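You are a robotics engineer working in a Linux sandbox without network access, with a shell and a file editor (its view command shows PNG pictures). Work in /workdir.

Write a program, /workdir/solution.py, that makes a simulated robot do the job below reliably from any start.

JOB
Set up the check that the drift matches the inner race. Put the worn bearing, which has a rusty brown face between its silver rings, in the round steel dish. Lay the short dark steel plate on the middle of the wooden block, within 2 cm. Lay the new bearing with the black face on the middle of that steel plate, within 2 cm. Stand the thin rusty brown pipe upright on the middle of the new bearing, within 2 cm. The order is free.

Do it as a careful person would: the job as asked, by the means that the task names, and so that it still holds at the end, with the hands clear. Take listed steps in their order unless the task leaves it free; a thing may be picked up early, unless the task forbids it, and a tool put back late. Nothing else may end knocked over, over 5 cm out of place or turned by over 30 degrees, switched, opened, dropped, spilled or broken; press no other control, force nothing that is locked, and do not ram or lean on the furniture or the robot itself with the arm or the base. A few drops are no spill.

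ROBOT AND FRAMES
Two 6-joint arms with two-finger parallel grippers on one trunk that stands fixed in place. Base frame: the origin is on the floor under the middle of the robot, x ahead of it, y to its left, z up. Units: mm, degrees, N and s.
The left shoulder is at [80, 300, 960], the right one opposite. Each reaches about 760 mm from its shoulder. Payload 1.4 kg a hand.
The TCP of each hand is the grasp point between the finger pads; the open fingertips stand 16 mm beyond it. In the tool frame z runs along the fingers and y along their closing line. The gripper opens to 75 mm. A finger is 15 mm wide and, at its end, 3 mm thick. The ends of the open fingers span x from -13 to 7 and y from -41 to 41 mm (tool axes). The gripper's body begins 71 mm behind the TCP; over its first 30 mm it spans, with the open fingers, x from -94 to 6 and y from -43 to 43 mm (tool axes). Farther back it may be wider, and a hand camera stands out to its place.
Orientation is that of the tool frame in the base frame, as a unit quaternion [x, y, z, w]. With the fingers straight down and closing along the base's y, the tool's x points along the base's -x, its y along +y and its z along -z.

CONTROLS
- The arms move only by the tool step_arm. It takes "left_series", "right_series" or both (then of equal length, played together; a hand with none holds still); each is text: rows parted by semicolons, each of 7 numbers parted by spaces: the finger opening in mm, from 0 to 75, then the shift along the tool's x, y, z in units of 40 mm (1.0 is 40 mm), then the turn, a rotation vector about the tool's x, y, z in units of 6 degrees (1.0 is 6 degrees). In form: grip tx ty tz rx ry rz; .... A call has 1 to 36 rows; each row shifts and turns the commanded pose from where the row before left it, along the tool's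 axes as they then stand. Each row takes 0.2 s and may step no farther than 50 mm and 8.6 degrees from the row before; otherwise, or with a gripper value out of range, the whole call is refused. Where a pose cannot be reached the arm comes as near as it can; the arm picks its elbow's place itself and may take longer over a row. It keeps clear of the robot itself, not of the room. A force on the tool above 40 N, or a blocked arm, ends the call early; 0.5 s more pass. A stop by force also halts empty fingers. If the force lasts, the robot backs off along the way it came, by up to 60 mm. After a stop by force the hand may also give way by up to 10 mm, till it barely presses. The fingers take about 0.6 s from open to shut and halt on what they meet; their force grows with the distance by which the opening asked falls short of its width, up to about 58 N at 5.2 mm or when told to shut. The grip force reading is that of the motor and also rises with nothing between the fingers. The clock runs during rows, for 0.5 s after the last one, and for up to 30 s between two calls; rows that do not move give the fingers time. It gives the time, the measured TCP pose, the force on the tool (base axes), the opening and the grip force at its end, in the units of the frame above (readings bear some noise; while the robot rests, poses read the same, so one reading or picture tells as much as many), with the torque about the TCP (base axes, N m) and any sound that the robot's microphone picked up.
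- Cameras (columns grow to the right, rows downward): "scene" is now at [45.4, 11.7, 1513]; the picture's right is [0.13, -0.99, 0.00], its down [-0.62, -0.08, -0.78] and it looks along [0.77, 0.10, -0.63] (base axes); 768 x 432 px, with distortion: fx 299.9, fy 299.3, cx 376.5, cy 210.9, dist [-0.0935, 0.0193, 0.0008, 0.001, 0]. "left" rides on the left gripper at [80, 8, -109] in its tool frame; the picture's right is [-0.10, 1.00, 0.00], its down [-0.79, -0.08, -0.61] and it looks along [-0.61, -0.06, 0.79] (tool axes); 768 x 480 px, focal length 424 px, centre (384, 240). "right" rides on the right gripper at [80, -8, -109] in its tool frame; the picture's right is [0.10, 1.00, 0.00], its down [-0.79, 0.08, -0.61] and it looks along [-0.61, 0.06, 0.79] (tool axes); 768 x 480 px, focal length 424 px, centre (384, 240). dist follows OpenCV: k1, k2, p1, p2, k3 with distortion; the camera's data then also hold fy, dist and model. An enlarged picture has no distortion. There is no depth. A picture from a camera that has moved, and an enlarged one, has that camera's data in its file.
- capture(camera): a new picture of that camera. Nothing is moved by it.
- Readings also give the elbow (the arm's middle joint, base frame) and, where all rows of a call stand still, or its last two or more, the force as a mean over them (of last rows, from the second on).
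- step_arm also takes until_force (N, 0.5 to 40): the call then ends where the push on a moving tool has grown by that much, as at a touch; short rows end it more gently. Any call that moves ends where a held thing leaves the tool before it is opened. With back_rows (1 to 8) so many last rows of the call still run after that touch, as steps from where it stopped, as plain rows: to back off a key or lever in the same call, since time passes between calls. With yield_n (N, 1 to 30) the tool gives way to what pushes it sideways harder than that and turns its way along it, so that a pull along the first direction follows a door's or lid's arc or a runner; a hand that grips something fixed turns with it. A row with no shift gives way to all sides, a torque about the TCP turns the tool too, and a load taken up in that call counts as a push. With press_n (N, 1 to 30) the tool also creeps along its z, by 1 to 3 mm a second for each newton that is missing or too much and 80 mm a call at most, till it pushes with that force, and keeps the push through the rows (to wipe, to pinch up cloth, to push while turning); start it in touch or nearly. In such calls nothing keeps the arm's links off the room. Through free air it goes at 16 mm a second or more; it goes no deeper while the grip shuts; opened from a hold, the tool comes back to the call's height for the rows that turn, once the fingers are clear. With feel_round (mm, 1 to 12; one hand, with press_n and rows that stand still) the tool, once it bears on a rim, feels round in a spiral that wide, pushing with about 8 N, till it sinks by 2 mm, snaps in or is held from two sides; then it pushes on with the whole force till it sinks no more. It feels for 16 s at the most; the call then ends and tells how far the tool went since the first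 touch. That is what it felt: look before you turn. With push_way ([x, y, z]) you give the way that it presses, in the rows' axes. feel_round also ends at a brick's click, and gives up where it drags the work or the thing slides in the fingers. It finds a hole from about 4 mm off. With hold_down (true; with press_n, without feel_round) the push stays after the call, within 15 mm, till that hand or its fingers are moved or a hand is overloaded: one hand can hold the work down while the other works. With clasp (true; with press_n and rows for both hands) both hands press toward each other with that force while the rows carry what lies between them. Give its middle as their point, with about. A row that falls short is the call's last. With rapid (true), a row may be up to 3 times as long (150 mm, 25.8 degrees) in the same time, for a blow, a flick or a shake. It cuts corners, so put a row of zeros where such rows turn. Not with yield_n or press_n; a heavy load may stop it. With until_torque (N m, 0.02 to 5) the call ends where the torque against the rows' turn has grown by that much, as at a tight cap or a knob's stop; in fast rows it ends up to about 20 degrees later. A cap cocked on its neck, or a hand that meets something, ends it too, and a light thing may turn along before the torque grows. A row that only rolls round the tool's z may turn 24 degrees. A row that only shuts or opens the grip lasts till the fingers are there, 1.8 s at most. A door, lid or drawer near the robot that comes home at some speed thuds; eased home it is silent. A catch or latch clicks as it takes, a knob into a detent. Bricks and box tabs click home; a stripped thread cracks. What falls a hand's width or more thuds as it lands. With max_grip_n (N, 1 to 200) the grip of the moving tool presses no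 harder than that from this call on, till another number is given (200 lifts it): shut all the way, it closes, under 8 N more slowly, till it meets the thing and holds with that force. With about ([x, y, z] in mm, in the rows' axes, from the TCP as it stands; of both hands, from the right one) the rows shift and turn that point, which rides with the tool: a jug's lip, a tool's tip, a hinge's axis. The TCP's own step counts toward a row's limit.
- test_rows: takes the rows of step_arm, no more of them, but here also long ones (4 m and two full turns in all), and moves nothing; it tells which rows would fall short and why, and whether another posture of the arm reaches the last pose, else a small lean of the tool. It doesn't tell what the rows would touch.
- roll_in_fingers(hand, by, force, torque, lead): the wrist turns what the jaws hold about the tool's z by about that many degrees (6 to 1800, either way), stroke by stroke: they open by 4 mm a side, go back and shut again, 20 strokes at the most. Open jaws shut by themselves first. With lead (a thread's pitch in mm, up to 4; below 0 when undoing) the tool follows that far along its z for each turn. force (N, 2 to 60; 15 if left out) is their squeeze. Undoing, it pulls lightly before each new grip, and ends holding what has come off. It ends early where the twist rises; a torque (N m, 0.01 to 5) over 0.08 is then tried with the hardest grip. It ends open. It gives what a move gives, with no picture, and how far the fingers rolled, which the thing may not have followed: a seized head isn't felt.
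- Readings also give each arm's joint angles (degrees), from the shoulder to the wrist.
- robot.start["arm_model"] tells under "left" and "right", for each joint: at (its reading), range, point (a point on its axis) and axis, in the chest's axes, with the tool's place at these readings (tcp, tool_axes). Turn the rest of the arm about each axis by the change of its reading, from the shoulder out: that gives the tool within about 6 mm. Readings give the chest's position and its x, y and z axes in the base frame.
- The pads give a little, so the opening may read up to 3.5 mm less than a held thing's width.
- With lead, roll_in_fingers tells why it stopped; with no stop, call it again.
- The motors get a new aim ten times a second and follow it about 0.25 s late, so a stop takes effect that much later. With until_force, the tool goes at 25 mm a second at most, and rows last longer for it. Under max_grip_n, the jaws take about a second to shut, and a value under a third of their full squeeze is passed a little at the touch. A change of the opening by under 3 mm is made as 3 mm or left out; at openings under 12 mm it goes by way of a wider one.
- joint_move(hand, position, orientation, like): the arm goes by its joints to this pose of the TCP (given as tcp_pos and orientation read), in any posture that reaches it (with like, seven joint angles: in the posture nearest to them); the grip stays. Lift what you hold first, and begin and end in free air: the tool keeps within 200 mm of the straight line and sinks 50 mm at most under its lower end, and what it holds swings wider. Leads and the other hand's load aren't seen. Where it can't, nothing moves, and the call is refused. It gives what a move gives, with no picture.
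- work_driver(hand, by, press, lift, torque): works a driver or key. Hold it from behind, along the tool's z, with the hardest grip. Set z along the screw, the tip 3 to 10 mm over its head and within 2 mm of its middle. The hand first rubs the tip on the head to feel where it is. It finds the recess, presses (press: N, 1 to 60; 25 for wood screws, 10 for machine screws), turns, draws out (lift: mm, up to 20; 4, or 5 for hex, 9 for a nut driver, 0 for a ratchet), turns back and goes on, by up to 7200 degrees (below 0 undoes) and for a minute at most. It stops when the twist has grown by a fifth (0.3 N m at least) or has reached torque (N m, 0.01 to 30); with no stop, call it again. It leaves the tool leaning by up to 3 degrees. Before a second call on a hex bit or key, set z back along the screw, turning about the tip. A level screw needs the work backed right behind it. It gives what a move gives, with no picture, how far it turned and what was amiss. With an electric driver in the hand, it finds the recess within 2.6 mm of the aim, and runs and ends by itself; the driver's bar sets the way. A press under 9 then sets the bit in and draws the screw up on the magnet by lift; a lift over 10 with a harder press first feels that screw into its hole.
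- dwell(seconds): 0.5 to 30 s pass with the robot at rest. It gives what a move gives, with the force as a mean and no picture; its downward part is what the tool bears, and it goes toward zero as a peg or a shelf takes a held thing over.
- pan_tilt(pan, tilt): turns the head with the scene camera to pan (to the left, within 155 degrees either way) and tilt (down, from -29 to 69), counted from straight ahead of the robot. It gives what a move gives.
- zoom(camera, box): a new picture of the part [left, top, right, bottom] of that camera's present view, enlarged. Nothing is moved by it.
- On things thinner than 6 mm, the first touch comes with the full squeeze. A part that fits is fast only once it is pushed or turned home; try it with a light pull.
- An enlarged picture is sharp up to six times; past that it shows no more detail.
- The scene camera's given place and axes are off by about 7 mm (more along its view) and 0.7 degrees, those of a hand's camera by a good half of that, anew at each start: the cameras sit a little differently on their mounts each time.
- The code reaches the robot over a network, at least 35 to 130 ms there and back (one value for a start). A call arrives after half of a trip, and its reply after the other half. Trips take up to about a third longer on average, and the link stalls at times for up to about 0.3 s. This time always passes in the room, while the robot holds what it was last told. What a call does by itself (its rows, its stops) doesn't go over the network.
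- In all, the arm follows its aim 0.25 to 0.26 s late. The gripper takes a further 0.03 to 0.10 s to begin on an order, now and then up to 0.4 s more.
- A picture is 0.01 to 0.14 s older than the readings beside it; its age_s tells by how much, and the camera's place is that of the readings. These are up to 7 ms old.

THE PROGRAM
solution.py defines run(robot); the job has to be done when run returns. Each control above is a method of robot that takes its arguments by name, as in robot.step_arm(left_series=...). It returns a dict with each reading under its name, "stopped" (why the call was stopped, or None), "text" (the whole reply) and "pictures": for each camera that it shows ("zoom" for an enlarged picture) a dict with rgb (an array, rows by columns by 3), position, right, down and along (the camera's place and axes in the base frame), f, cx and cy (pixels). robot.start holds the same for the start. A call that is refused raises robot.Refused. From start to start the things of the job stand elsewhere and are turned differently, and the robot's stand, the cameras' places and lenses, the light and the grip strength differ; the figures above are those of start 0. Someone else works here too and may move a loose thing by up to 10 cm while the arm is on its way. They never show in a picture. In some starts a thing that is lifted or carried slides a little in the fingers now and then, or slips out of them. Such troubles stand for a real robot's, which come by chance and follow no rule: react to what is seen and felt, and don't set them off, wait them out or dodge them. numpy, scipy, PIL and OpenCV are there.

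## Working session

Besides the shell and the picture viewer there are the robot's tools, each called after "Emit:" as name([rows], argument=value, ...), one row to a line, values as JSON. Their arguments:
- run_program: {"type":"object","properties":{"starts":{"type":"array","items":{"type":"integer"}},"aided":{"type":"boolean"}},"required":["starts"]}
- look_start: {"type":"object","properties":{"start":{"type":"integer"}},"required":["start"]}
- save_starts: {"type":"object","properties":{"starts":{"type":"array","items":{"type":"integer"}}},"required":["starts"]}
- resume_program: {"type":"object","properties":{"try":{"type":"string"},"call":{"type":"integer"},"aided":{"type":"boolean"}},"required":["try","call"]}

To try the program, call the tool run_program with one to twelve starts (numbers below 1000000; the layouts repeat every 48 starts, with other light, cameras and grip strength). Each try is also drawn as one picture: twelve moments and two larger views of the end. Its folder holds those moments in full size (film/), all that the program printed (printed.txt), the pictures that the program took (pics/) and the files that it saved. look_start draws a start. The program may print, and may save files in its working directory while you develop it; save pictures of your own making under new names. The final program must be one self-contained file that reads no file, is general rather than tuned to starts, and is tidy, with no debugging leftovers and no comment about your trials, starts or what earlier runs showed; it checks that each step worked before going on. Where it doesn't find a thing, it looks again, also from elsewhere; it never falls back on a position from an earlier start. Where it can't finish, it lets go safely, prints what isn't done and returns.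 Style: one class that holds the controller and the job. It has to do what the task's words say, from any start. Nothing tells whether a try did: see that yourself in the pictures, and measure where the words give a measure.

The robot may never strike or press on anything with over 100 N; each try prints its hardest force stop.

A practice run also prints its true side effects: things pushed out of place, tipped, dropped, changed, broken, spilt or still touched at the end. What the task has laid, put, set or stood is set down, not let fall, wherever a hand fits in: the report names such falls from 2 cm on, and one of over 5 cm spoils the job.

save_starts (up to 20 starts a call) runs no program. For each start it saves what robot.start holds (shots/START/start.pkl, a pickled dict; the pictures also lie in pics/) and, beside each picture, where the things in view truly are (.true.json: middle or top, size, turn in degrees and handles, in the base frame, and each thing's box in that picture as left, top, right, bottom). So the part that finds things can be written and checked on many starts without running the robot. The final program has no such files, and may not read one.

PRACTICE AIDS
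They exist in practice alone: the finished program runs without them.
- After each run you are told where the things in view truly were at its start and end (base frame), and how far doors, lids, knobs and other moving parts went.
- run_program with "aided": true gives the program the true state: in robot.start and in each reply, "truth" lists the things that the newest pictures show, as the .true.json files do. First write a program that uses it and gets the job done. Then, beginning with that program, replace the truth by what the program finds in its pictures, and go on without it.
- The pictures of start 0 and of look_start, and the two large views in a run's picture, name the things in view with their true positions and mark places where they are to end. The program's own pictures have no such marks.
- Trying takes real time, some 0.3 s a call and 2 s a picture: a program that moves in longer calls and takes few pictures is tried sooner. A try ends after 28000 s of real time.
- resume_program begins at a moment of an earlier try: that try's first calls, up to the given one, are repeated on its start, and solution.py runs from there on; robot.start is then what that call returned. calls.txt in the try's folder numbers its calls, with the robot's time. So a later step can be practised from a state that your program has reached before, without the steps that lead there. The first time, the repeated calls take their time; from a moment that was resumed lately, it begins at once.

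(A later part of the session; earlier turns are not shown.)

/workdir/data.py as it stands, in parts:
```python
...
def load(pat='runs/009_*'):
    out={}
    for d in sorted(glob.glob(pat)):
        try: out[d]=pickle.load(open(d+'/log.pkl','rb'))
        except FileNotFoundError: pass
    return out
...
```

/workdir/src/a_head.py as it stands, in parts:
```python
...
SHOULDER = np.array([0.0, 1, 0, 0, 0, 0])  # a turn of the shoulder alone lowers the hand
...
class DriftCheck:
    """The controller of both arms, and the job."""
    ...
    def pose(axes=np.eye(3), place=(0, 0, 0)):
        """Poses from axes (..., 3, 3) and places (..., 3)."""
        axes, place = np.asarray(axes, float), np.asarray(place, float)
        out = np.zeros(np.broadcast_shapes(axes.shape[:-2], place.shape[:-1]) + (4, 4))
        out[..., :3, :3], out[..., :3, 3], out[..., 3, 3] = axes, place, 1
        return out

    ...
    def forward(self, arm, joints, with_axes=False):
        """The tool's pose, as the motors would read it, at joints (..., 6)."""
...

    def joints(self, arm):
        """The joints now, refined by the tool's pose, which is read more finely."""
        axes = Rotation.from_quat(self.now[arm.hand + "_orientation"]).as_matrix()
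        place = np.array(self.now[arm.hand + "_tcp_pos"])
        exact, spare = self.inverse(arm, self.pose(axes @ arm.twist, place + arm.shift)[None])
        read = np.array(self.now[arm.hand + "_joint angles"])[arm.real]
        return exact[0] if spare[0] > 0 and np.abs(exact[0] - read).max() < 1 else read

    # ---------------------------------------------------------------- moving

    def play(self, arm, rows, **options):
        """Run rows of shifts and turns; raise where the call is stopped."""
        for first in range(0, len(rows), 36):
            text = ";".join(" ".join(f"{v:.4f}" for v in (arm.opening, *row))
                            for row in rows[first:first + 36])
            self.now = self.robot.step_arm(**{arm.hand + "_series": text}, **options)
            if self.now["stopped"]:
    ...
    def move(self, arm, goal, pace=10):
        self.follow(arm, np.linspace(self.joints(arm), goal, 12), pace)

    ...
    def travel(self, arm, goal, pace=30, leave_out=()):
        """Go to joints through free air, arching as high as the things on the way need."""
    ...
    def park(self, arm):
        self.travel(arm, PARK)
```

View /workdir/v/a.png

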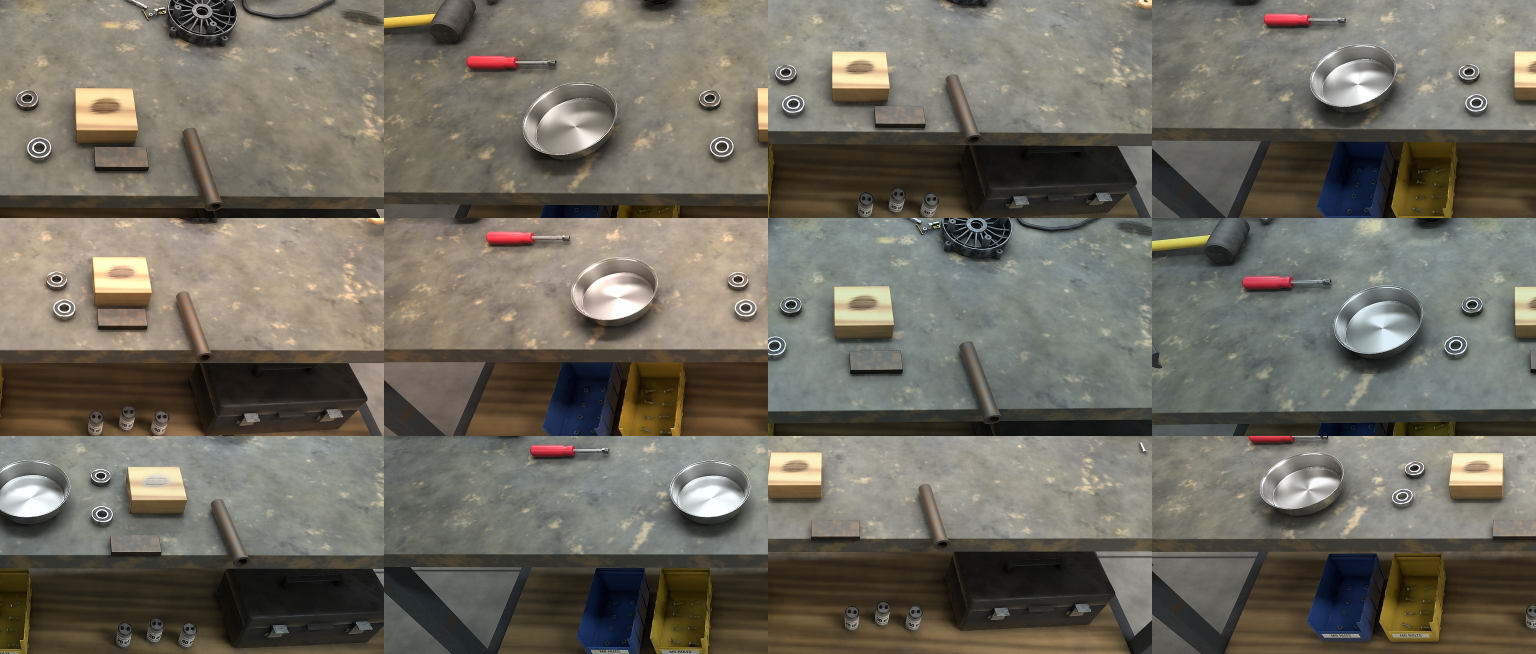

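View /workdir/v/b.png

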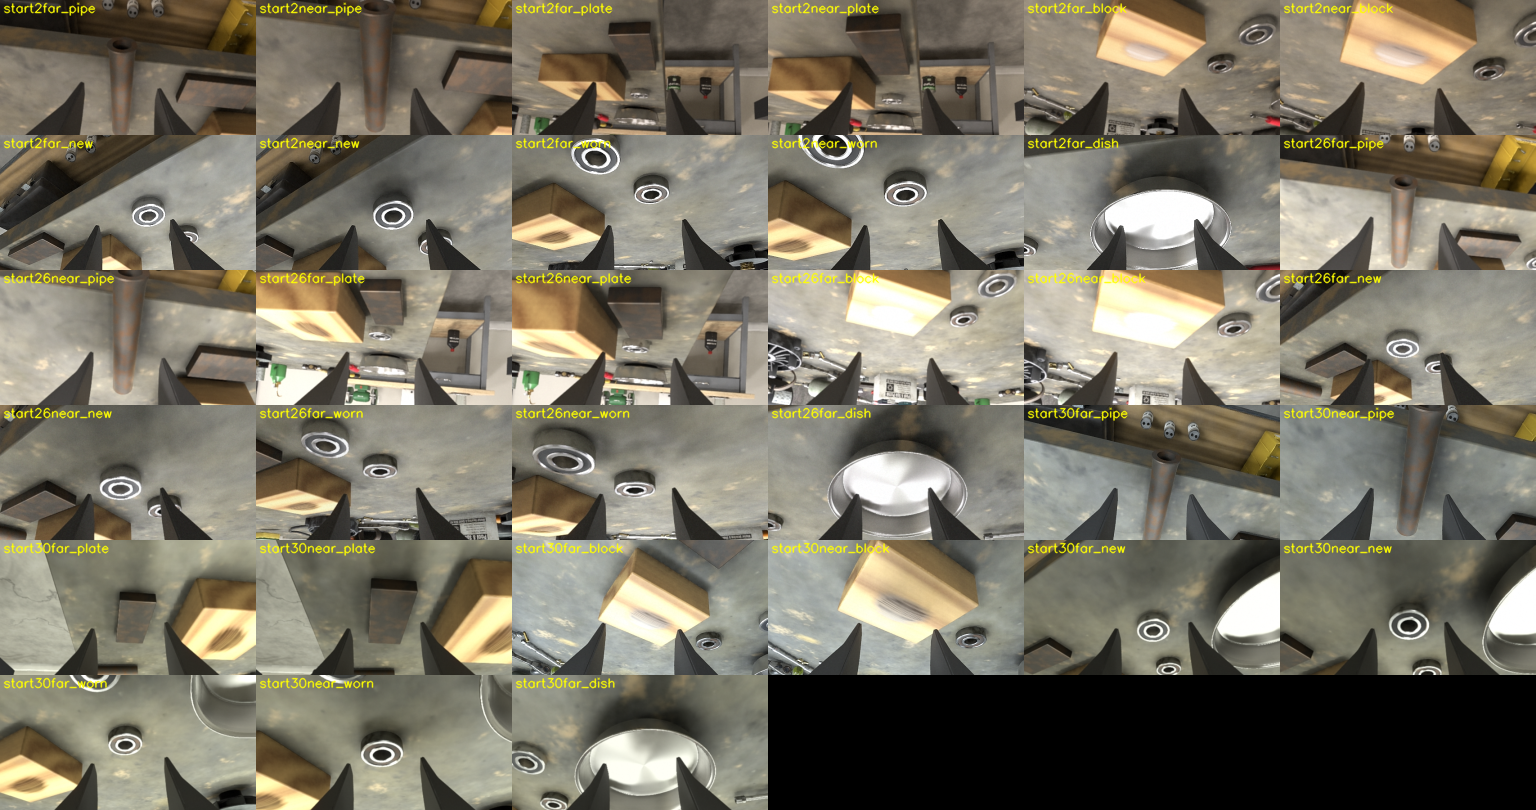

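```bash
cd /workdir && cat src/a_head.py > solution.py && cat >> solution.py <<'E'
import pickle
def run(robot):
    global FRICTION
    J=DriftCheck(robot); a=J.arms['right']; out=[]
    J.move(a,J.joints(a)-8*SHOULDER,20); J.park(a)
    FRICTION=FRICTION*0
    q=np.array([10.,48,42,45,90,0]); J.travel(a,q); 
    def step(j,d,hold=0):
        global_q=st['q']; q2=global_q.copy(); q2[j]+=d
        s=np.linalg.inv(J.forward(a,global_q))@J.forward(a,q2); st['q']=q2
        J.play(a,np.array([np.r_[s[:3,3]/40,Rotation.from_matrix(s[:3,:3]).as_rotvec(degrees=True)/6]]+[np.zeros(6)]*hold))
        out.append((j,d,q2.copy(),J.joints(a),J.now['right_contact_force']))
    st={'q':q.copy()}
    for j in range(6):
        step(j,2)
        for i in range(3): step(j,.25)
        for i in range(9): step(j,-.25)
        step(j,-.5)
    for i in range(4): step(0,0,5)
    pickle.dump(out,open('fr.pkl','wb'))
E
```

```text
(no output)
```

Emit:
run_program(starts=[3])

```text
start 3: the program ran to its end; ended at 84 s after 91 calls; force stops 0; side effects: none; picture: runs/010_start3/film.png
truly, at the start (base frame, mm): worn bearing middle [636.0, 65.0, 866.0], turned -112.0 degrees; dish top [581.0, 225.0, 874.0], turned -46.0 degrees; short press plate middle [494.0, -92.0, 866.0], turned -90.0 degrees; hardwood block top [620.0, -90.0, 898.0], turned -90.0 degrees; new bearing middle [572.0, 45.0, 866.0], turned 13.0 degrees; steel drift pipe middle [524.0, -226.0, 872.0], turned -85.0 degrees; steel parts dish middle [581.0, 225.0, 881.0], turned -46.0 degrees; hardwood block middle [620.0, -90.0, 879.0], turned -90.0 degrees; new bearing inner race middle [572.0, 45.0, 866.0], turned to 0.0 degrees (shut 0.0, open 360.0); worn bearing inner race middle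 [636.0, 65.0, 866.0], turned to 0.0 degrees (shut 0.0, open 360.0); long nut driver middle [748.0, 437.0, 871.0], turned -90.0 degrees
truly, at the end (base frame, mm): worn bearing middle [636.0, 65.0, 866.0], turned -112.0 degrees; dish top [581.0, 225.0, 874.0], turned -46.0 degrees; short press plate middle [494.0, -92.0, 866.0], turned -90.0 degrees; hardwood block top [620.0, -90.0, 898.0], turned -90.0 degrees; new bearing middle [572.0, 45.0, 866.0], turned 13.0 degrees; steel drift pipe middle [524.0, -226.0, 872.0], turned -85.0 degrees; hardwood block middle [620.0, -90.0, 879.0], turned -90.0 degrees; steel parts dish middle [581.0, 225.0, 881.0], turned -46.0 degrees; pump seal plate middle [878.0, -295.0, 894.0], turned -105.0 degrees; new bearing inner race middle [572.0, 45.0, 866.0], turned to 0.0 degrees (shut 0.0, open 360.0); flange nut middle [901.0, -196.0, 863.0], turned -90.0 degrees; long brass screw middle [903.0, -186.0, 863.0], turned -166.0 degrees; chrome cap nut middle [907.0, -208.0, 868.0], turned -80.0 degrees; worn bearing inner race middle [636.0, 65.0, 866.0], turned to 0.0 degrees (shut 0.0, open 360.0); earth lug middle [912.0, -223.0, 866.0], turned -75.0 degrees; small spacer middle [960.0, -68.0, 863.0], turned -76.0 degrees
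truly, parts that move: new bearing inner race turns from 0 (shut) to 360 (open) degrees: 0 at the start, 0 to 0 on the way, 0 at the end; worn bearing inner race turns from 0 (shut) to 360 (open) degrees: 0 at the start, 0 to 0 on the way, 0 at the end; front puller jaw turns from -6 (shut) to 28 (open) degrees: -0.3 at the start, -0.3 to -0.3 on the way, -0.3 at the end; upper puller jaw turns from -6 (shut) to 28 (open) degrees: 21 at the start, 21 to 21 on the way, 21 at the end
```

```bash
cd /workdir && python3 -c "
import pickle,numpy as np
np.set_printoptions(linewidth=200,formatter={'float':lambda v:'%5.2f'%v})
o=pickle.load(open('runs/010_start3/fr.pkl','rb'))
for j in range(6):
    s=o[j*14:j*14+14]; lag=np.array([x[2]-x[3] for x in s]); print(j,'lag',lag[:,j]); print('   others std of change',np.diff(np.array([x[3] for x in s]),axis=0).std(0))
for x in o[-5:]: print(x[2]-x[3],x[4])
s=o[14:28]; print(np.array([x[2]-x[3] for x in s]).T)
"
```

```text
0 lag [ 0.09  0.19  0.24  0.28  0.13  0.07 -0.16 -0.30 -0.24 -0.24 -0.24 -0.24 -0.17 -0.21]
   others std of change [ 0.20  0.18  0.48  0.35  0.12  0.08]
1 lag [ 1.43  1.65  0.97  1.37  0.94  0.67  0.28  0.08 -0.23 -0.49 -0.42 -0.56 -0.69 -1.24]
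   others std of change [ 0.04  0.28  0.49  0.41  0.12  0.07]
2 lag [ 1.45 -0.22 -0.06  0.71 -0.09  0.21 -0.02  0.40  0.35  0.51  0.69  0.23  0.65  0.43]
   others std of change [ 0.05  0.18  0.68  0.51  0.09  0.05]
3 lag [ 0.52 -0.22  0.64  0.73  0.10  0.14 -0.47  0.36 -0.01  0.36  0.61 -0.14  0.30  0.87]
   others std of change [ 0.05  0.18  0.58  0.62  0.11  0.07]
4 lag [ 0.35  0.04  0.32  0.03 -0.22 -0.20 -0.66 -0.26 -0.47 -0.21 -0.48 -0.31 -0.59 -0.64]
   others std of change [ 0.09  0.13  0.38  0.29  0.36  0.08]
5 lag [ 0.51  0.40  0.25  0.50  0.25  0.02  0.02 -0.24 -0.09 -0.28  0.05 -0.27 -0.52 -0.46]
   others std of change [ 0.06  0.16  0.59  0.40  0.13  0.29]
[-0.07  0.13  0.11 -0.49 -0.12 -0.46] [-4.0, -0.4, -1.6]
[-0.07  0.27 -0.17 -0.24 -0.13 -0.46] [-3.5, -1.0, -1.3]
[-0.07  0.26 -0.13 -0.27 -0.13 -0.46] [-3.2, -0.2, -2.9]
[-0.07  0.20 -0.01 -0.34 -0.13 -0.46] [-4.2, -0.5, -1.9]
[-0.07  0.19  0.03 -0.37 -0.13 -0.46] [-3.3, -1.0, -0.9]
[[-0.26 -0.23 -0.20 -0.23 -0.20 -0.21 -0.17 -0.19 -0.20 -0.09 -0.11 -0.14 -0.14 -0.12]
 [ 1.43  1.65  0.97  1.37  0.94  0.67  0.28  0.08 -0.23 -0.49 -0.42 -0.56 -0.69 -1.24]
 [-1.22 -1.38 -0.11 -0.71 -0.42 -0.25  0.22  0.21  0.42  0.60  0.09 -0.09 -0.14  0.70]
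 [ 0.74  0.92 -0.15  0.41  0.19  0.15 -0.29 -0.18 -0.36 -0.49  0.02  0.09  0.03 -0.49]
 [-0.31 -0.29 -0.17 -0.20 -0.18 -0.19 -0.15 -0.17 -0.23  0.11 -0.08 -0.15 -0.15 -0.04]
 [ 0.01  0.03  0.12  0.10  0.11  0.11  0.14  0.14  0.01  0.12  0.06 -0.07 -0.07 -0.09]]
```

```bash
cd /workdir && python3 - <<'E'
s=open('src/a_head.py').read()
a=s.index('    def joints(self, arm):'); b=s.index('    # ---------------------------------------------------------------- moving')
s=s[:a]+'''    def joints(self, arm):
        return np.array(self.now[arm.hand + "_joint angles"])[arm.real]

    def read_pose(self, arm):
        return self.pose(Rotation.from_quat(self.now[arm.hand + "_orientation"]).as_matrix(),
                         self.now[arm.hand + "_tcp_pos"])

'''+s[b:]
open('src/a_head.py','w').write(s)
E
cat src/a_head.py > solution.py && cat >> solution.py <<'E'
import pickle
def run(robot):
    global FRICTION
    J=DriftCheck(robot); out=[]; rng=np.random.default_rng(5); F0=FRICTION.copy()
    a=J.arms['right']
    J.move(a,J.joints(a)-8*SHOULDER,20); J.park(a)
    q0=np.array([10.,48,42,45,90,0]); J.travel(a,q0)
    for rep in range(5):
      for mode,(lead,damp,gain) in enumerate([(0,3,1),(.5,3,1),(1,3,1),(.5,3,.7)]):
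        FRICTION=F0*.8
        g=q0+rng.normal(size=6)*[3,1.5,4,3,4,5]; J.move(a,g); G=J.forward(a,g); es=[]
        FRICTION=F0*lead
        for i in range(5):
            P=J.read_pose(a); q=J.joints(a)
            miss=np.r_[G[:3,3]-P[:3,3],100*Rotation.from_matrix(G[:3,:3]@P[:3,:3].T).as_rotvec()]; es.append(miss)
            if i==4: break
            t,pts,ln=J.forward(a,q,True); S=np.radians(np.hstack([np.cross(ln,t[:3,3]-pts),100*ln]))
            J.move(a,q+gain*np.linalg.solve(S@S.T+damp**2/9*np.eye(6),S@miss))
        FRICTION=F0*.8
        q=J.joints(a); P=J.read_pose(a); J.move(a,q+3*SHOULDER); d=J.read_pose(a)[:3,3]-P[:3,3]-(J.forward(a,q+3*SHOULDER)-J.forward(a,q))[:3,3]
        out.append((mode,np.array(es),d,J.joints(a)-q))
    pickle.dump(out,open('fr.pkl','wb'))
E
```

```text
(no output)
```

Emit:
run_program(starts=[3,4])

```text
start 3: the program ran to its end; ended at 149 s after 123 calls; force stops 0; side effects: none; picture: runs/011_start3/film.png
truly, at the start (base frame, mm): worn bearing middle [636.0, 65.0, 866.0], turned -112.0 degrees; dish top [581.0, 225.0, 874.0], turned -46.0 degrees; short press plate middle [494.0, -92.0, 866.0], turned -90.0 degrees; hardwood block top [620.0, -90.0, 898.0], turned -90.0 degrees; new bearing middle [572.0, 45.0, 866.0], turned 13.0 degrees; steel drift pipe middle [524.0, -226.0, 872.0], turned -85.0 degrees; steel parts dish middle [581.0, 225.0, 881.0], turned -46.0 degrees; hardwood block middle [620.0, -90.0, 879.0], turned -90.0 degrees; new bearing inner race middle [572.0, 45.0, 866.0], turned to 0.0 degrees (shut 0.0, open 360.0); worn bearing inner race middle [636.0, 65.0, 866.0], turned to 0.0 degrees (shut 0.0, open 360.0); long nut driver middle [748.0, 437.0, 871.0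], turned -90.0 degrees
truly, at the end (base frame, mm): worn bearing middle [636.0, 65.0, 866.0], turned -112.0 degrees; dish top [581.0, 225.0, 874.0], turned -46.0 degrees; short press plate middle [494.0, -92.0, 866.0], turned -90.0 degrees; hardwood block top [620.0, -90.0, 898.0], turned -90.0 degrees; new bearing middle [572.0, 45.0, 866.0], turned 13.0 degrees; steel drift pipe middle [524.0, -226.0, 872.0], turned -85.0 degrees; hardwood block middle [620.0, -90.0, 879.0], turned -90.0 degrees; steel parts dish middle [581.0, 225.0, 881.0], turned -46.0 degrees; pump seal plate middle [878.0, -295.0, 894.0], turned -105.0 degrees; flange nut middle [901.0, -196.0, 863.0], turned -90.0 degrees; long brass screw middle [903.0, -186.0, 863.0], turned -166.0 degrees; chrome cap nut middle [907.0, -208.0, 868.0], turned -80.0 degrees; new bearing inner race middle [572.0, 45.0, 866.0], turned to 0.0 degrees (shut 0.0, open 360.0); earth lug middle [912.0, -223.0, 866.0], turned -75.0 degrees; worn bearing inner race middle [636.0, 65.0, 866.0], turned to 0.0 degrees (shut 0.0, open 360.0); front puller jaw middle [967.0, -343.0, 873.0], turned to -0.3 degrees (shut -6.0, open 28.0)
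truly, parts that move: new bearing inner race turns from 0 (shut) to 360 (open) degrees: 0 at the start, 0 to 0 on the way, 0 at the end; worn bearing inner race turns from 0 (shut) to 360 (open) degrees: 0 at the start, 0 to 0 on the way, 0 at the end; front puller jaw turns from -6 (shut) to 28 (open) degrees: -0.3 at the start, -0.3 to -0.3 on the way, -0.3 at the end; upper puller jaw turns from -6 (shut) to 28 (open) degrees: 21 at the start, 21 to 21 on the way, 21 at the end; puller spindle slides from -60 (shut) to 2 (open) mm: 0 at the start, 0 to 0 on the way, 0 at the end

start 4: the program ran to its end; ended at 152 s after 123 calls; force stops 0; side effects: none; picture: runs/011_start4/film.png
truly, at the start (base frame, mm): worn bearing middle [612.0, 53.0, 866.0], turned -112.0 degrees; dish top [573.0, 188.0, 874.0], turned -83.0 degrees; short press plate middle [509.0, -39.0, 866.0], turned -90.0 degrees; hardwood block top [589.0, -50.0, 898.0], turned -90.0 degrees; new bearing middle [530.0, 69.0, 866.0], turned -87.0 degrees; steel drift pipe middle [524.0, -226.0, 872.0], turned -85.0 degrees; steel parts dish middle [573.0, 188.0, 881.0], turned -83.0 degrees; new bearing inner race middle [530.0, 69.0, 866.0], turned to 0.0 degrees (shut 0.0, open 360.0); hardwood block middle [589.0, -50.0, 879.0], turned -90.0 degrees; worn bearing inner race middle [612.0, 53.0, 866.0], turned to 0.0 degrees (shut 0.0, open 360.0); long nut driver middle [748.0, 437.0, 871.0], turned -90.0 degrees
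truly, at the end (base frame, mm): worn bearing middle [612.0, 53.0, 866.0], turned -112.0 degrees; dish top [573.0, 188.0, 874.0], turned -83.0 degrees; short press plate middle [509.0, -39.0, 866.0], turned -90.0 degrees; hardwood block top [589.0, -50.0, 898.0], turned -90.0 degrees; new bearing middle [530.0, 69.0, 866.0], turned -87.0 degrees; steel drift pipe middle [524.0, -226.0, 872.0], turned -85.0 degrees; hardwood block middle [589.0, -50.0, 879.0], turned -90.0 degrees; steel parts dish middle [573.0, 188.0, 881.0], turned -83.0 degrees; new bearing inner race middle [530.0, 69.0, 866.0], turned to 0.0 degrees (shut 0.0, open 360.0); pump seal plate middle [878.0, -295.0, 894.0], turned -105.0 degrees; flange nut middle [901.0, -196.0, 863.0], turned -90.0 degrees; worn bearing inner race middle [612.0, 53.0, 866.0], turned to 0.0 degrees (shut 0.0, open 360.0); long brass screw middle [903.0, -186.0, 863.0], turned -166.0 degrees; chrome cap nut middle [907.0, -208.0, 868.0], turned -80.0 degrees; earth lug middle [912.0, -223.0, 866.0], turned -75.0 degrees; small spacer middle [960.0, -68.0, 863.0], turned -76.0 degrees
truly, parts that move: new bearing inner race turns from 0 (shut) to 360 (open) degrees: 0 at the start, 0 to 0 on the way, 0 at the end; worn bearing inner race turns from 0 (shut) to 360 (open) degrees: 0 at the start, 0 to 0 on the way, 0 at the end; front puller jaw turns from -6 (shut) to 28 (open) degrees: -0.3 at the start, -0.3 to -0.3 on the way, -0.3 at the end; upper puller jaw turns from -6 (shut) to 28 (open) degrees: 21 at the start, 21 to 21 on the way, 21 at the end; puller spindle slides from -60 (shut) to 2 (open) mm: 0 at the start, 0 to 0 on the way, 0 at the end
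```

```bash
cd /workdir && ls && cat src/a_head.py
```

```text
an1.py
an2.py
an3.py
data.py
dev.py
kin.py
mont.py
pics
runs
shots
solution.py
src
start0
tab.py
v
"""Drift check: worn bearing into the dish; plate, new bearing and pipe stacked on the block.

Poses are 4x4 matrices in the base frame (mm, degrees). The scene camera maps the bench; a
hand camera then tells where its hand truly is in that map before anything is touched.
"""
from itertools import product
from types import SimpleNamespace

import cv2
import numpy as np
from scipy.spatial.transform import Rotation

HANDS = ("left", "right")
BENCH = 860.0  # height of the bench top
# Half sizes along each thing's own axes. The pipe's z points to its flared, struck head.
HALF = {"block": (50, 45, 19), "plate": (42.5, 19, 6), "new": (20, 20, 6), "worn": (20, 20, 6),
        "dish": (74, 74, 21), "pipe": (12, 12, 67.5)}
BOXES = ("block", "plate")

PARK = np.array([-35.0, -5, 105, 45, 90, 0])  # joints; swung out of the scene camera's view
FRICTION = np.array([0.25, 0.6, 0.6, 0.7, 0.45, 0.35])  # how far each joint trails its aim
SHOULDER = np.array([0.0, 1, 0, 0, 0, 0])  # a turn of the shoulder alone lowers the hand
STRAIGHT_ELBOW = 20.0  # near this reading the arm is stretched
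PINCH = np.array([1.0, 0, 12])  # where the fingertips hold a flat thing (tool axes)


class DriftCheck:
    """The controller of both arms, and the job."""

    def __init__(self, robot):
        self.robot = robot
        self.now = robot.start
        self.arms = {hand: self.read_arm(hand) for hand in HANDS}
        self.things = {}
        self.edge = 0.0
        self.scene = None
        self.random = np.random.default_rng(0)

    # ---------------------------------------------------------------- geometry

    @staticmethod
    def pose(axes=np.eye(3), place=(0, 0, 0)):
        """Poses from axes (..., 3, 3) and places (..., 3)."""
        axes, place = np.asarray(axes, float), np.asarray(place, float)
        out = np.zeros(np.broadcast_shapes(axes.shape[:-2], place.shape[:-1]) + (4, 4))
        out[..., :3, :3], out[..., :3, 3], out[..., 3, 3] = axes, place, 1
        return out

    @staticmethod
    def turn(order, *angles):
        """Rotation matrices for turns about the moving axes named in order."""
        angles = np.stack(np.broadcast_arrays(*angles), -1)
        return Rotation.from_euler(order, angles, degrees=True).as_matrix()

    @classmethod
    def tool_axes(cls, heading, lean, roll=0):
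        """Fingers down, leant toward heading with the camera behind, then rolled."""
        return cls.turn("ZYZ", heading, 180 - np.asarray(lean), roll)

    @staticmethod
    def apply(pose, points):
        """Points (n, 3) carried by poses (..., 4, 4)."""
        return points @ np.swapaxes(pose[..., :3, :3], -1, -2) + pose[..., None, :3, 3]

    @staticmethod
    def grid(*values):
        """Every combination of the values, as one flat array for each."""
        return [a.ravel() for a in np.meshgrid(*[np.asarray(v, float) for v in values])]

    @staticmethod
    def heading(vector):
        return np.degrees(np.arctan2(vector[..., 1], vector[..., 0]))

    def distance(self, name, points):
        """How far points lie outside a mapped thing (below 0 inside)."""
        local = (points - self.things[name][:3, 3]) @ self.things[name][:3, :3]
        radius = np.hypot(local[..., 0], local[..., 1])
        if name in BOXES:
            over = np.abs(local) - HALF[name]
        elif name == "dish":
            over = np.stack([np.abs(radius - 66) - 9, np.abs(local[..., 2]) - HALF[name][2]], -1)
        else:
            over = np.stack([radius, np.abs(local[..., 2])], -1) - HALF[name][1:]
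        return np.linalg.norm(np.maximum(over, 0), axis=-1) + np.minimum(over.max(-1), 0)

    @staticmethod
    def hull(name):
        """Points on the outside of a thing, in its own axes."""
        a, b, c = HALF[name]
        if name in BOXES:
            return np.array(list(product(np.linspace(-a, a, 5), (-b, 0, b), (-c, c))))
        return np.array([(a * np.cos(t), b * np.sin(t), z) for t in np.arange(8) * np.pi / 4
                         for z in np.linspace(-c, c, 2 + int(c // 12))])

    @staticmethod
    def hand_points(opening):
        """Points on the outside of the fingers, and of the rest of the hand (tool axes)."""
        fingers = [(x, side * (opening / 2 + y), z)
                   for z, thick, width in ((16, 3, 6), (6, 4.5, 16), (-6, 6.5, 28), (-18, 9, 40),
                                           (-37, 15, 58), (-55, 25, 80), (-72, 32, 100))
                   for x in np.linspace(6, 6 - width, 2 + width // 16)
                   for y in (0, thick) for side in (-1, 1)]
        body = product((6, -27, -60, -94), (-50, -17, 17, 50), (-71, -100))
        wrist = product((-10, -44, -78), (-30, 30), (-130, -165, -200))
        rod = product((0, 20, 40, 60), (-10, 10), (-113, -125))
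        camera = [(x, y, z) for x, z in ((104, -120), (89, -101), (70, -116), (85, -135))
                  for y in (-20, 0, 20)]
        return np.array(fingers), np.array([*body, *wrist, *rod, *camera], float)

    # ---------------------------------------------------------------- kinematics

    def read_arm(self, hand):
        model = self.now["arm_model"][hand]
        real = np.linalg.norm(model["axis"], axis=1) > 0.5
        chest = self.pose(np.transpose(self.now["chest axes"]), self.now["chest position"])
        axes = np.array(model["axis"])[real] @ chest[:3, :3].T
        tool = Rotation.from_matrix(np.transpose(model["tool_axes"])).as_matrix()
        return SimpleNamespace(
            hand=hand, real=real, at=np.array(model["at"])[real],
            range=np.array(model["range"])[real], axes=axes / np.linalg.norm(axes, axis=1)[:, None],
            points=self.apply(chest, np.array(model["point"])[real]),
            tool=chest @ self.pose(tool, model["tcp"]),
            opening=75.0, trail=np.zeros(6), twist=np.eye(3), shift=np.zeros(3),
            camera=None, held=None, hold=None)

    def forward(self, arm, joints, with_axes=False):
        """The tool's pose, as the motors would read it, at joints (..., 6)."""
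        chain, points, axes = self.pose(), [], []
        for i, (axis, point) in enumerate(zip(arm.axes, arm.points)):
            angle = np.radians(joints[..., i] - arm.at[i])
            spin = Rotation.from_rotvec(np.multiply.outer(angle, axis)).as_matrix()
            chain = chain @ self.pose(spin, point - spin @ point)
            points.append(chain[..., :3, :3] @ point + chain[..., :3, 3])
            axes.append(chain[..., :3, :3] @ axis)
        tool = chain @ arm.tool
        return (tool, np.stack(points, -2), np.stack(axes, -2)) if with_axes else tool

    def true_pose(self, arm, joints):
        """The tool's pose in the map, with the error that the hand camera last measured."""
        tool = self.forward(arm, joints)
        return self.pose(tool[..., :3, :3] @ arm.twist, tool[..., :3, 3] + arm.shift)

    def azimuth(self, arm, place):
        return self.heading(place - arm.points[0])

    def inverse(self, arm, poses):
        """Joints for poses (n, 4, 4) in the map, and the degrees to spare (below 0: no reach)."""
        axes, place = poses[:, :3, :3] @ arm.twist.T, poses[:, :3, 3] - arm.shift
        joints = np.tile([0.0, 35, 75, 30, 90, 0], (len(poses), 1))
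        joints[:, 0] = self.azimuth(arm, place) * arm.axes[0, 2]
        for _ in range(22):
            tool, points, lines = self.forward(arm, joints, with_axes=True)
            swing = Rotation.from_matrix(axes @ tool[:, :3, :3].transpose(0, 2, 1)).as_rotvec()
            miss = np.hstack([place - tool[:, :3, 3], 200 * swing])
            slope = np.concatenate([np.cross(lines, tool[:, None, :3, 3] - points), 200 * lines], 2)
            normal = slope @ slope.transpose(0, 2, 1) + 100 * np.eye(6)
            step = np.degrees(np.linalg.solve(normal, slope @ miss[..., None])[..., 0])
            joints += step / np.maximum(1, np.abs(step).max(1, keepdims=True) / 25)
        spare = np.minimum(joints - arm.range[:, 0], arm.range[:, 1] - joints).min(1)
        spare = np.minimum(spare, joints[:, 2] - STRAIGHT_ELBOW)
        return joints, np.where(np.linalg.norm(miss, axis=1) < 0.5, spare, -1)

    def joints(self, arm):
        return np.array(self.now[arm.hand + "_joint angles"])[arm.real]

    def read_pose(self, arm):
        return self.pose(Rotation.from_quat(self.now[arm.hand + "_orientation"]).as_matrix(),
                         self.now[arm.hand + "_tcp_pos"])

    # ---------------------------------------------------------------- moving

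    def play(self, arm, rows, **options):
        """Run rows of shifts and turns; raise where the call is stopped."""
        for first in range(0, len(rows), 36):
            text = ";".join(" ".join(f"{v:.4f}" for v in (arm.opening, *row))
                            for row in rows[first:first + 36])
            self.now = self.robot.step_arm(**{arm.hand + "_series": text}, **options)
            if self.now["stopped"]:
                arm.trail = np.zeros(6)
                raise RuntimeError(f"the {arm.hand} arm was stopped: {self.now['stopped']}")

    def follow(self, arm, path, pace):
        """Go along a path of joints at pace (mm a row), leading each joint by its friction."""
        tools = self.forward(arm, path)
        steps = np.linalg.inv(tools[:-1]) @ tools[1:]
        effort = np.maximum(np.linalg.norm(steps[:, :3, 3], axis=1) / pace,
                            np.degrees(Rotation.from_matrix(steps[:, :3, :3]).magnitude()) / 5)
        effort = np.r_[0, np.cumsum(effort + 1e-9)]
        time = np.linspace(0, 1, 2 + int(1.3 * effort[-1]))
        share = 0.6 * time + 0.2 * (1 - np.cos(np.pi * time))
        path = np.transpose([np.interp(share * effort[-1], effort, joint) for joint in path.T])
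        aims = [path[0] + FRICTION * arm.trail]
        for before, after in zip(path, path[1:]):
            arm.trail = np.clip(arm.trail + (after - before) / 0.15, -1, 1)
            aims.append(after + FRICTION * arm.trail)
        tools = self.forward(arm, np.array(aims))
        steps = np.linalg.inv(tools[:-1]) @ tools[1:]
        turns = Rotation.from_matrix(steps[:, :3, :3]).as_rotvec(degrees=True)
        rows = np.hstack([steps[:, :3, 3] / 40, turns / 6])
        parts = np.ceil(np.maximum(np.linalg.norm(rows[:, :3], axis=1) / 1.2,
                                   np.linalg.norm(rows[:, 3:], axis=1) / 1.4) + 1e-9).astype(int)
        self.play(arm, np.repeat(rows / parts[:, None], parts, 0))

    def move(self, arm, goal, pace=10):
        self.follow(arm, np.linspace(self.joints(arm), goal, 12), pace)

    def settle(self, arm, goal, within=1.0, tries=5):
        """Correct the soft arm until its readings show the goal."""
        for _ in range(tries):
            miss = np.linalg.inv(self.forward(arm, self.joints(arm))) @ self.forward(arm, goal)
            angle = np.degrees(Rotation.from_matrix(miss[:3, :3]).magnitude())
            if np.linalg.norm(miss[:3, 3]) < within and angle < 0.6 * within:
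                return
            self.move(arm, goal)

    def travel(self, arm, goal, pace=30, leave_out=()):
        """Go to joints through free air, arching as high as the things on the way need."""
        time = np.linspace(0, 1, 41)[:, None]
        start = self.joints(arm)
        share = np.clip((time - 0.1) / 0.8, 0, 1)
        arch = np.minimum(1, np.minimum(time, 1 - time) / 0.1)
        line = start + (goal - start) * share
        arched = [line - lift * arch * SHOULDER for lift in (0, 1.5, 3, 5, 8, 12, 17, 24)]
        from_ends = np.linalg.norm(self.forward(arm, line)[:, None, :3, 3]
                                   - self.forward(arm, line[[0, -1]])[:, :3, 3], axis=2).min(1)
        for path in arched:
            room = self.room(arm, self.true_pose(arm, path), leave_out=leave_out, bench=True)
            wanted = np.minimum(22, min(room[0], room[-1]) - 1 + 0.3 * from_ends)
            if (room >= wanted).all():
                break
        self.follow(arm, path, pace)

    def grip(self, arm, opening):
        """Set the fingers and return the gap that they come to."""
        arm.opening = float(opening)
        self.play(arm, np.zeros((2, 6)))
        return self.now[arm.hand + "_finger_gap"]

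    # ---------------------------------------------------------------- planning

    def room(self, arm, poses, opening=None, leave_out=(), bench=False):
        """The least distance from the hand, and what it holds, to the mapped things.

        The fingers and their load may touch the things in leave_out, and the bench unless it is
        asked for; the rest of the hand may touch nothing."""
        fingers, rest = self.hand_points(arm.opening if opening is None else opening)
        if arm.held:
            fingers = np.vstack([fingers, self.apply(arm.hold, self.hull(arm.held))])
        fingers, rest = self.apply(poses, fingers), self.apply(poses, rest)
        gaps = [rest[..., 2] - BENCH] + ([fingers[..., 2] - BENCH] if bench else [])
        for name in self.things.keys() - {arm.held}:
            gaps.append(self.distance(name, rest))
            if name not in leave_out:
                gaps.append(self.distance(name, fingers))
        return np.concatenate(gaps, -1).min(-1)

    def rate(self, arm, poses, opening, leave_out=(), tightest=2.0):
        """Joints for poses that are come down to from above, and a cost (inf: not possible)."""
        joints, spare = self.inverse(arm, poses)
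        cost = np.full(len(poses), np.inf)
        ok = spare > 4
        if ok.any():
            room = np.min([self.room(arm, self.true_pose(arm, joints[ok] - lift * SHOULDER),
                                     opening, leave_out) for lift in (0, 2)], 0)
            cost[ok] = np.where(room < tightest, np.inf,
                                np.maximum(0, 20 - room) ** 2 / 20
                                + np.maximum(0, 20 - spare[ok]) ** 2 / 40
                                + np.abs(joints[ok, 4] - 90) / 30 + np.abs(joints[ok, 5]) / 60)
        return joints, cost

    def pinch_poses(self, axes, place, floor, opening):
        """Tool poses with the pinch over place and the lower fingertip just clear of the floor."""
        poses = self.pose(axes, place - axes @ PINCH)
        tips = np.array(list(product((0, 6), (-opening / 2 - 3, opening / 2 + 3), (16,))))
        poses[:, 2, 3] += floor + 1.5 - self.apply(poses, tips)[..., 2].min(1)
        return poses

    def view_joints(self, arm, joints, back, up):
        """Joints that draw the hand back from a pose and raise it, for its camera to look."""
        tool = self.true_pose(arm, joints)
        behind = tool[:3, 0] * 0.6 - tool[:3, 2] * 0.8
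        behind[2] = 0
        tool[:3, 3] += back * behind / np.linalg.norm(behind)
        for height in (up, up / 2, 0):
            raised, spare = self.inverse(arm, self.pose(place=(0, 0, height)) @ tool[None])
            if spare[0] > 3:
                joints = raised[0]
                break
        reach = np.linalg.norm((tool[:3, 3] - arm.points[1])[:2])
        return joints - np.degrees((up - height) / reach) * SHOULDER

    def park(self, arm):
        self.travel(arm, PARK)
```

```bash
cd /workdir && cat src/collect.py && cat data.py && diff <(cat src/a_head.py) solution.py | head -150
```

```text
import pickle
np.set_printoptions(precision=1,suppress=True,linewidth=170)
NAMES={'worn bearing':'worn','new bearing':'new','short press plate':'plate','hardwood block':'block','steel drift pipe':'pipe','steel parts dish':'dish'}
def truth_things(t):
    out={}
    for a in t:
        if a['name'] in NAMES and 'centre' in a:
            n=NAMES[a['name']]
            out[n]=DriftCheck.pose(DriftCheck.turn('ZX',a['yaw'],a['tilt']),a['centre'])
    return out
def run(robot):
    J=DriftCheck(robot); log=[]
    J.things=truth_things(robot.start['truth'])
    def cap(c,tag,box=None):
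        r=robot.capture(camera=c) if box is None else robot.zoom(camera=c,box=box)
        p=list(r['pictures'].values())[0]
        log.append(dict(tag=tag,cam=c,pic=p,st={k:v for k,v in J.now.items() if k not in('pictures','text','truth')}))
        return p
    for a in J.arms.values():
        J.move(a,J.joints(a)-8*SHOULDER,20); J.park(a); cap(a.hand,'park')
    J.now=robot.pan_tilt(pan=0,tilt=48); sc=cap('scene','scene')
    def px(P):
        d=np.array(P,float)-sc['position']; c=np.stack([d@sc['right'],d@sc['down'],d@sc['along']],-1)
        return cv2.projectPoints(c.reshape(-1,3),np.zeros(3),np.zeros(3),np.array([[sc['f'],0,sc['cx']],[0,sc['fy'],sc['cy']],[0,0,1]]),sc['dist'])[0].reshape(-1,2)
    for y in (-190,250):
        uv=px([[x,y+dy,860] for x in (340,820) for dy in (-280,280)])
        cap('scene','over',[int(v) for v in (*uv.min(0),*uv.max(0))])
    T=J.things
    for n,P in (('bearings',(T['new'][:3,3]+T['worn'][:3,3]+T['block'][:3,3])/3),('plate',T['plate'][:3,3]),('pipe',T['pipe'][:3,3])):
        u,v=px(P)[0]; cap('scene','z_'+n,[int(u-64),int(v-36),int(u+64),int(v+36)])
    for n in ('pipe','plate','block','new','worn','dish'):
        best=None
        for a in J.arms.values():
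            c=T[n][:3,3]; az=J.azimuth(a,c)
            if n=='plate': hd,ln=J.grid([-90,90,-80,80],range(26,50,2))
            elif n=='pipe': hd,ln=J.grid([5],range(10,50,2))
            else: hd,ln=J.grid(az+np.arange(-30,31,10),range(16,50,2))
            P=J.pinch_poses(J.tool_axes(hd,ln),c,898 if n=='block' else 860,55)
            q,cost=J.rate(a,P,55,(n,),-5); cost+=ln/10; i=np.argmin(cost)
            if np.isfinite(cost[i]) and (best is None or cost[i]<best[0]): best=(cost[i],a,q[i],hd[i],ln[i])
        if best is None: print(n,'no plan'); continue
        _,a,q,hd,ln=best; print(n,a.hand,round(best[0],1),hd,ln,q)
        for o in J.arms.values():
            if o is not a and np.abs(J.joints(o)-PARK).max()>5: J.park(o)
        J.grip(a,55)
        v=J.view_joints(a,q,55,60); J.travel(a,v); print('  e',J.forward(a,J.joints(a))[:3,3]-J.forward(a,v)[:3,3]); cap(a.hand,'far_'+n)
        if n!='dish':
            v=J.view_joints(a,q,15,42); J.move(a,v)
            for i in range(2):
                print('  e',J.forward(a,J.joints(a))[:3,3]-J.forward(a,v)[:3,3],J.joints(a)-v); J.move(a,v)
            cap(a.hand,'near_'+n)
        J.move(a,J.joints(a)-3*SHOULDER)
    pickle.dump((log,T,{k:v for k,v in robot.start.items() if k!='pictures'}),open('log.pkl','wb'))
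import pickle,glob,numpy as np,cv2
def load(pat='runs/009_*'):
    out={}
    for d in sorted(glob.glob(pat)):
        try: out[d]=pickle.load(open(d+'/log.pkl','rb'))
        except FileNotFoundError: pass
    return out
def sheet(ims,cols,path='v/a.png',scale=1,labels=None):
    ims=[cv2.resize(m,None,fx=scale,fy=scale,interpolation=cv2.INTER_AREA if scale<1 else cv2.INTER_CUBIC) if scale!=1 else m.copy() for m in ims]
    h=max(m.shape[0] for m in ims); w=max(m.shape[1] for m in ims)
    W=np.zeros((h*((len(ims)+cols-1)//cols),w*cols,3),np.uint8)
    for i,m in enumerate(ims):
        m=np.ascontiguousarray(m)
        if labels: cv2.putText(m,str(labels[i]),(3,12),0,.42,(255,255,0),1,cv2.LINE_AA)
        W[(i//cols)*h:(i//cols)*h+m.shape[0],(i%cols)*w:(i%cols)*w+m.shape[1]]=m
    cv2.imwrite(path,W[:,:,::-1])
293a294,315
> import pickle
> def run(robot):
>     global FRICTION
>     J=DriftCheck(robot); out=[]; rng=np.random.default_rng(5); F0=FRICTION.copy()
>     a=J.arms['right']
>     J.move(a,J.joints(a)-8*SHOULDER,20); J.park(a)
>     q0=np.array([10.,48,42,45,90,0]); J.travel(a,q0)
>     for rep in range(5):
>       for mode,(lead,damp,gain) in enumerate([(0,3,1),(.5,3,1),(1,3,1),(.5,3,.7)]):
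>         FRICTION=F0*.8
>         g=q0+rng.normal(size=6)*[3,1.5,4,3,4,5]; J.move(a,g); G=J.forward(a,g); es=[]
>         FRICTION=F0*lead
>         for i in range(5):
>             P=J.read_pose(a); q=J.joints(a)
>             miss=np.r_[G[:3,3]-P[:3,3],100*Rotation.from_matrix(G[:3,:3]@P[:3,:3].T).as_rotvec()]; es.append(miss)
>             if i==4: break
>             t,pts,ln=J.forward(a,q,True); S=np.radians(np.hstack([np.cross(ln,t[:3,3]-pts),100*ln]))
>             J.move(a,q+gain*np.linalg.solve(S@S.T+damp**2/9*np.eye(6),S@miss))
>         FRICTION=F0*.8
>         q=J.joints(a); P=J.read_pose(a); J.move(a,q+3*SHOULDER); d=J.read_pose(a)[:3,3]-P[:3,3]-(J.forward(a,q+3*SHOULDER)-J.forward(a,q))[:3,3]
>         out.append((mode,np.array(es),d,J.joints(a)-q))
>     pickle.dump(out,open('fr.pkl','wb'))
```

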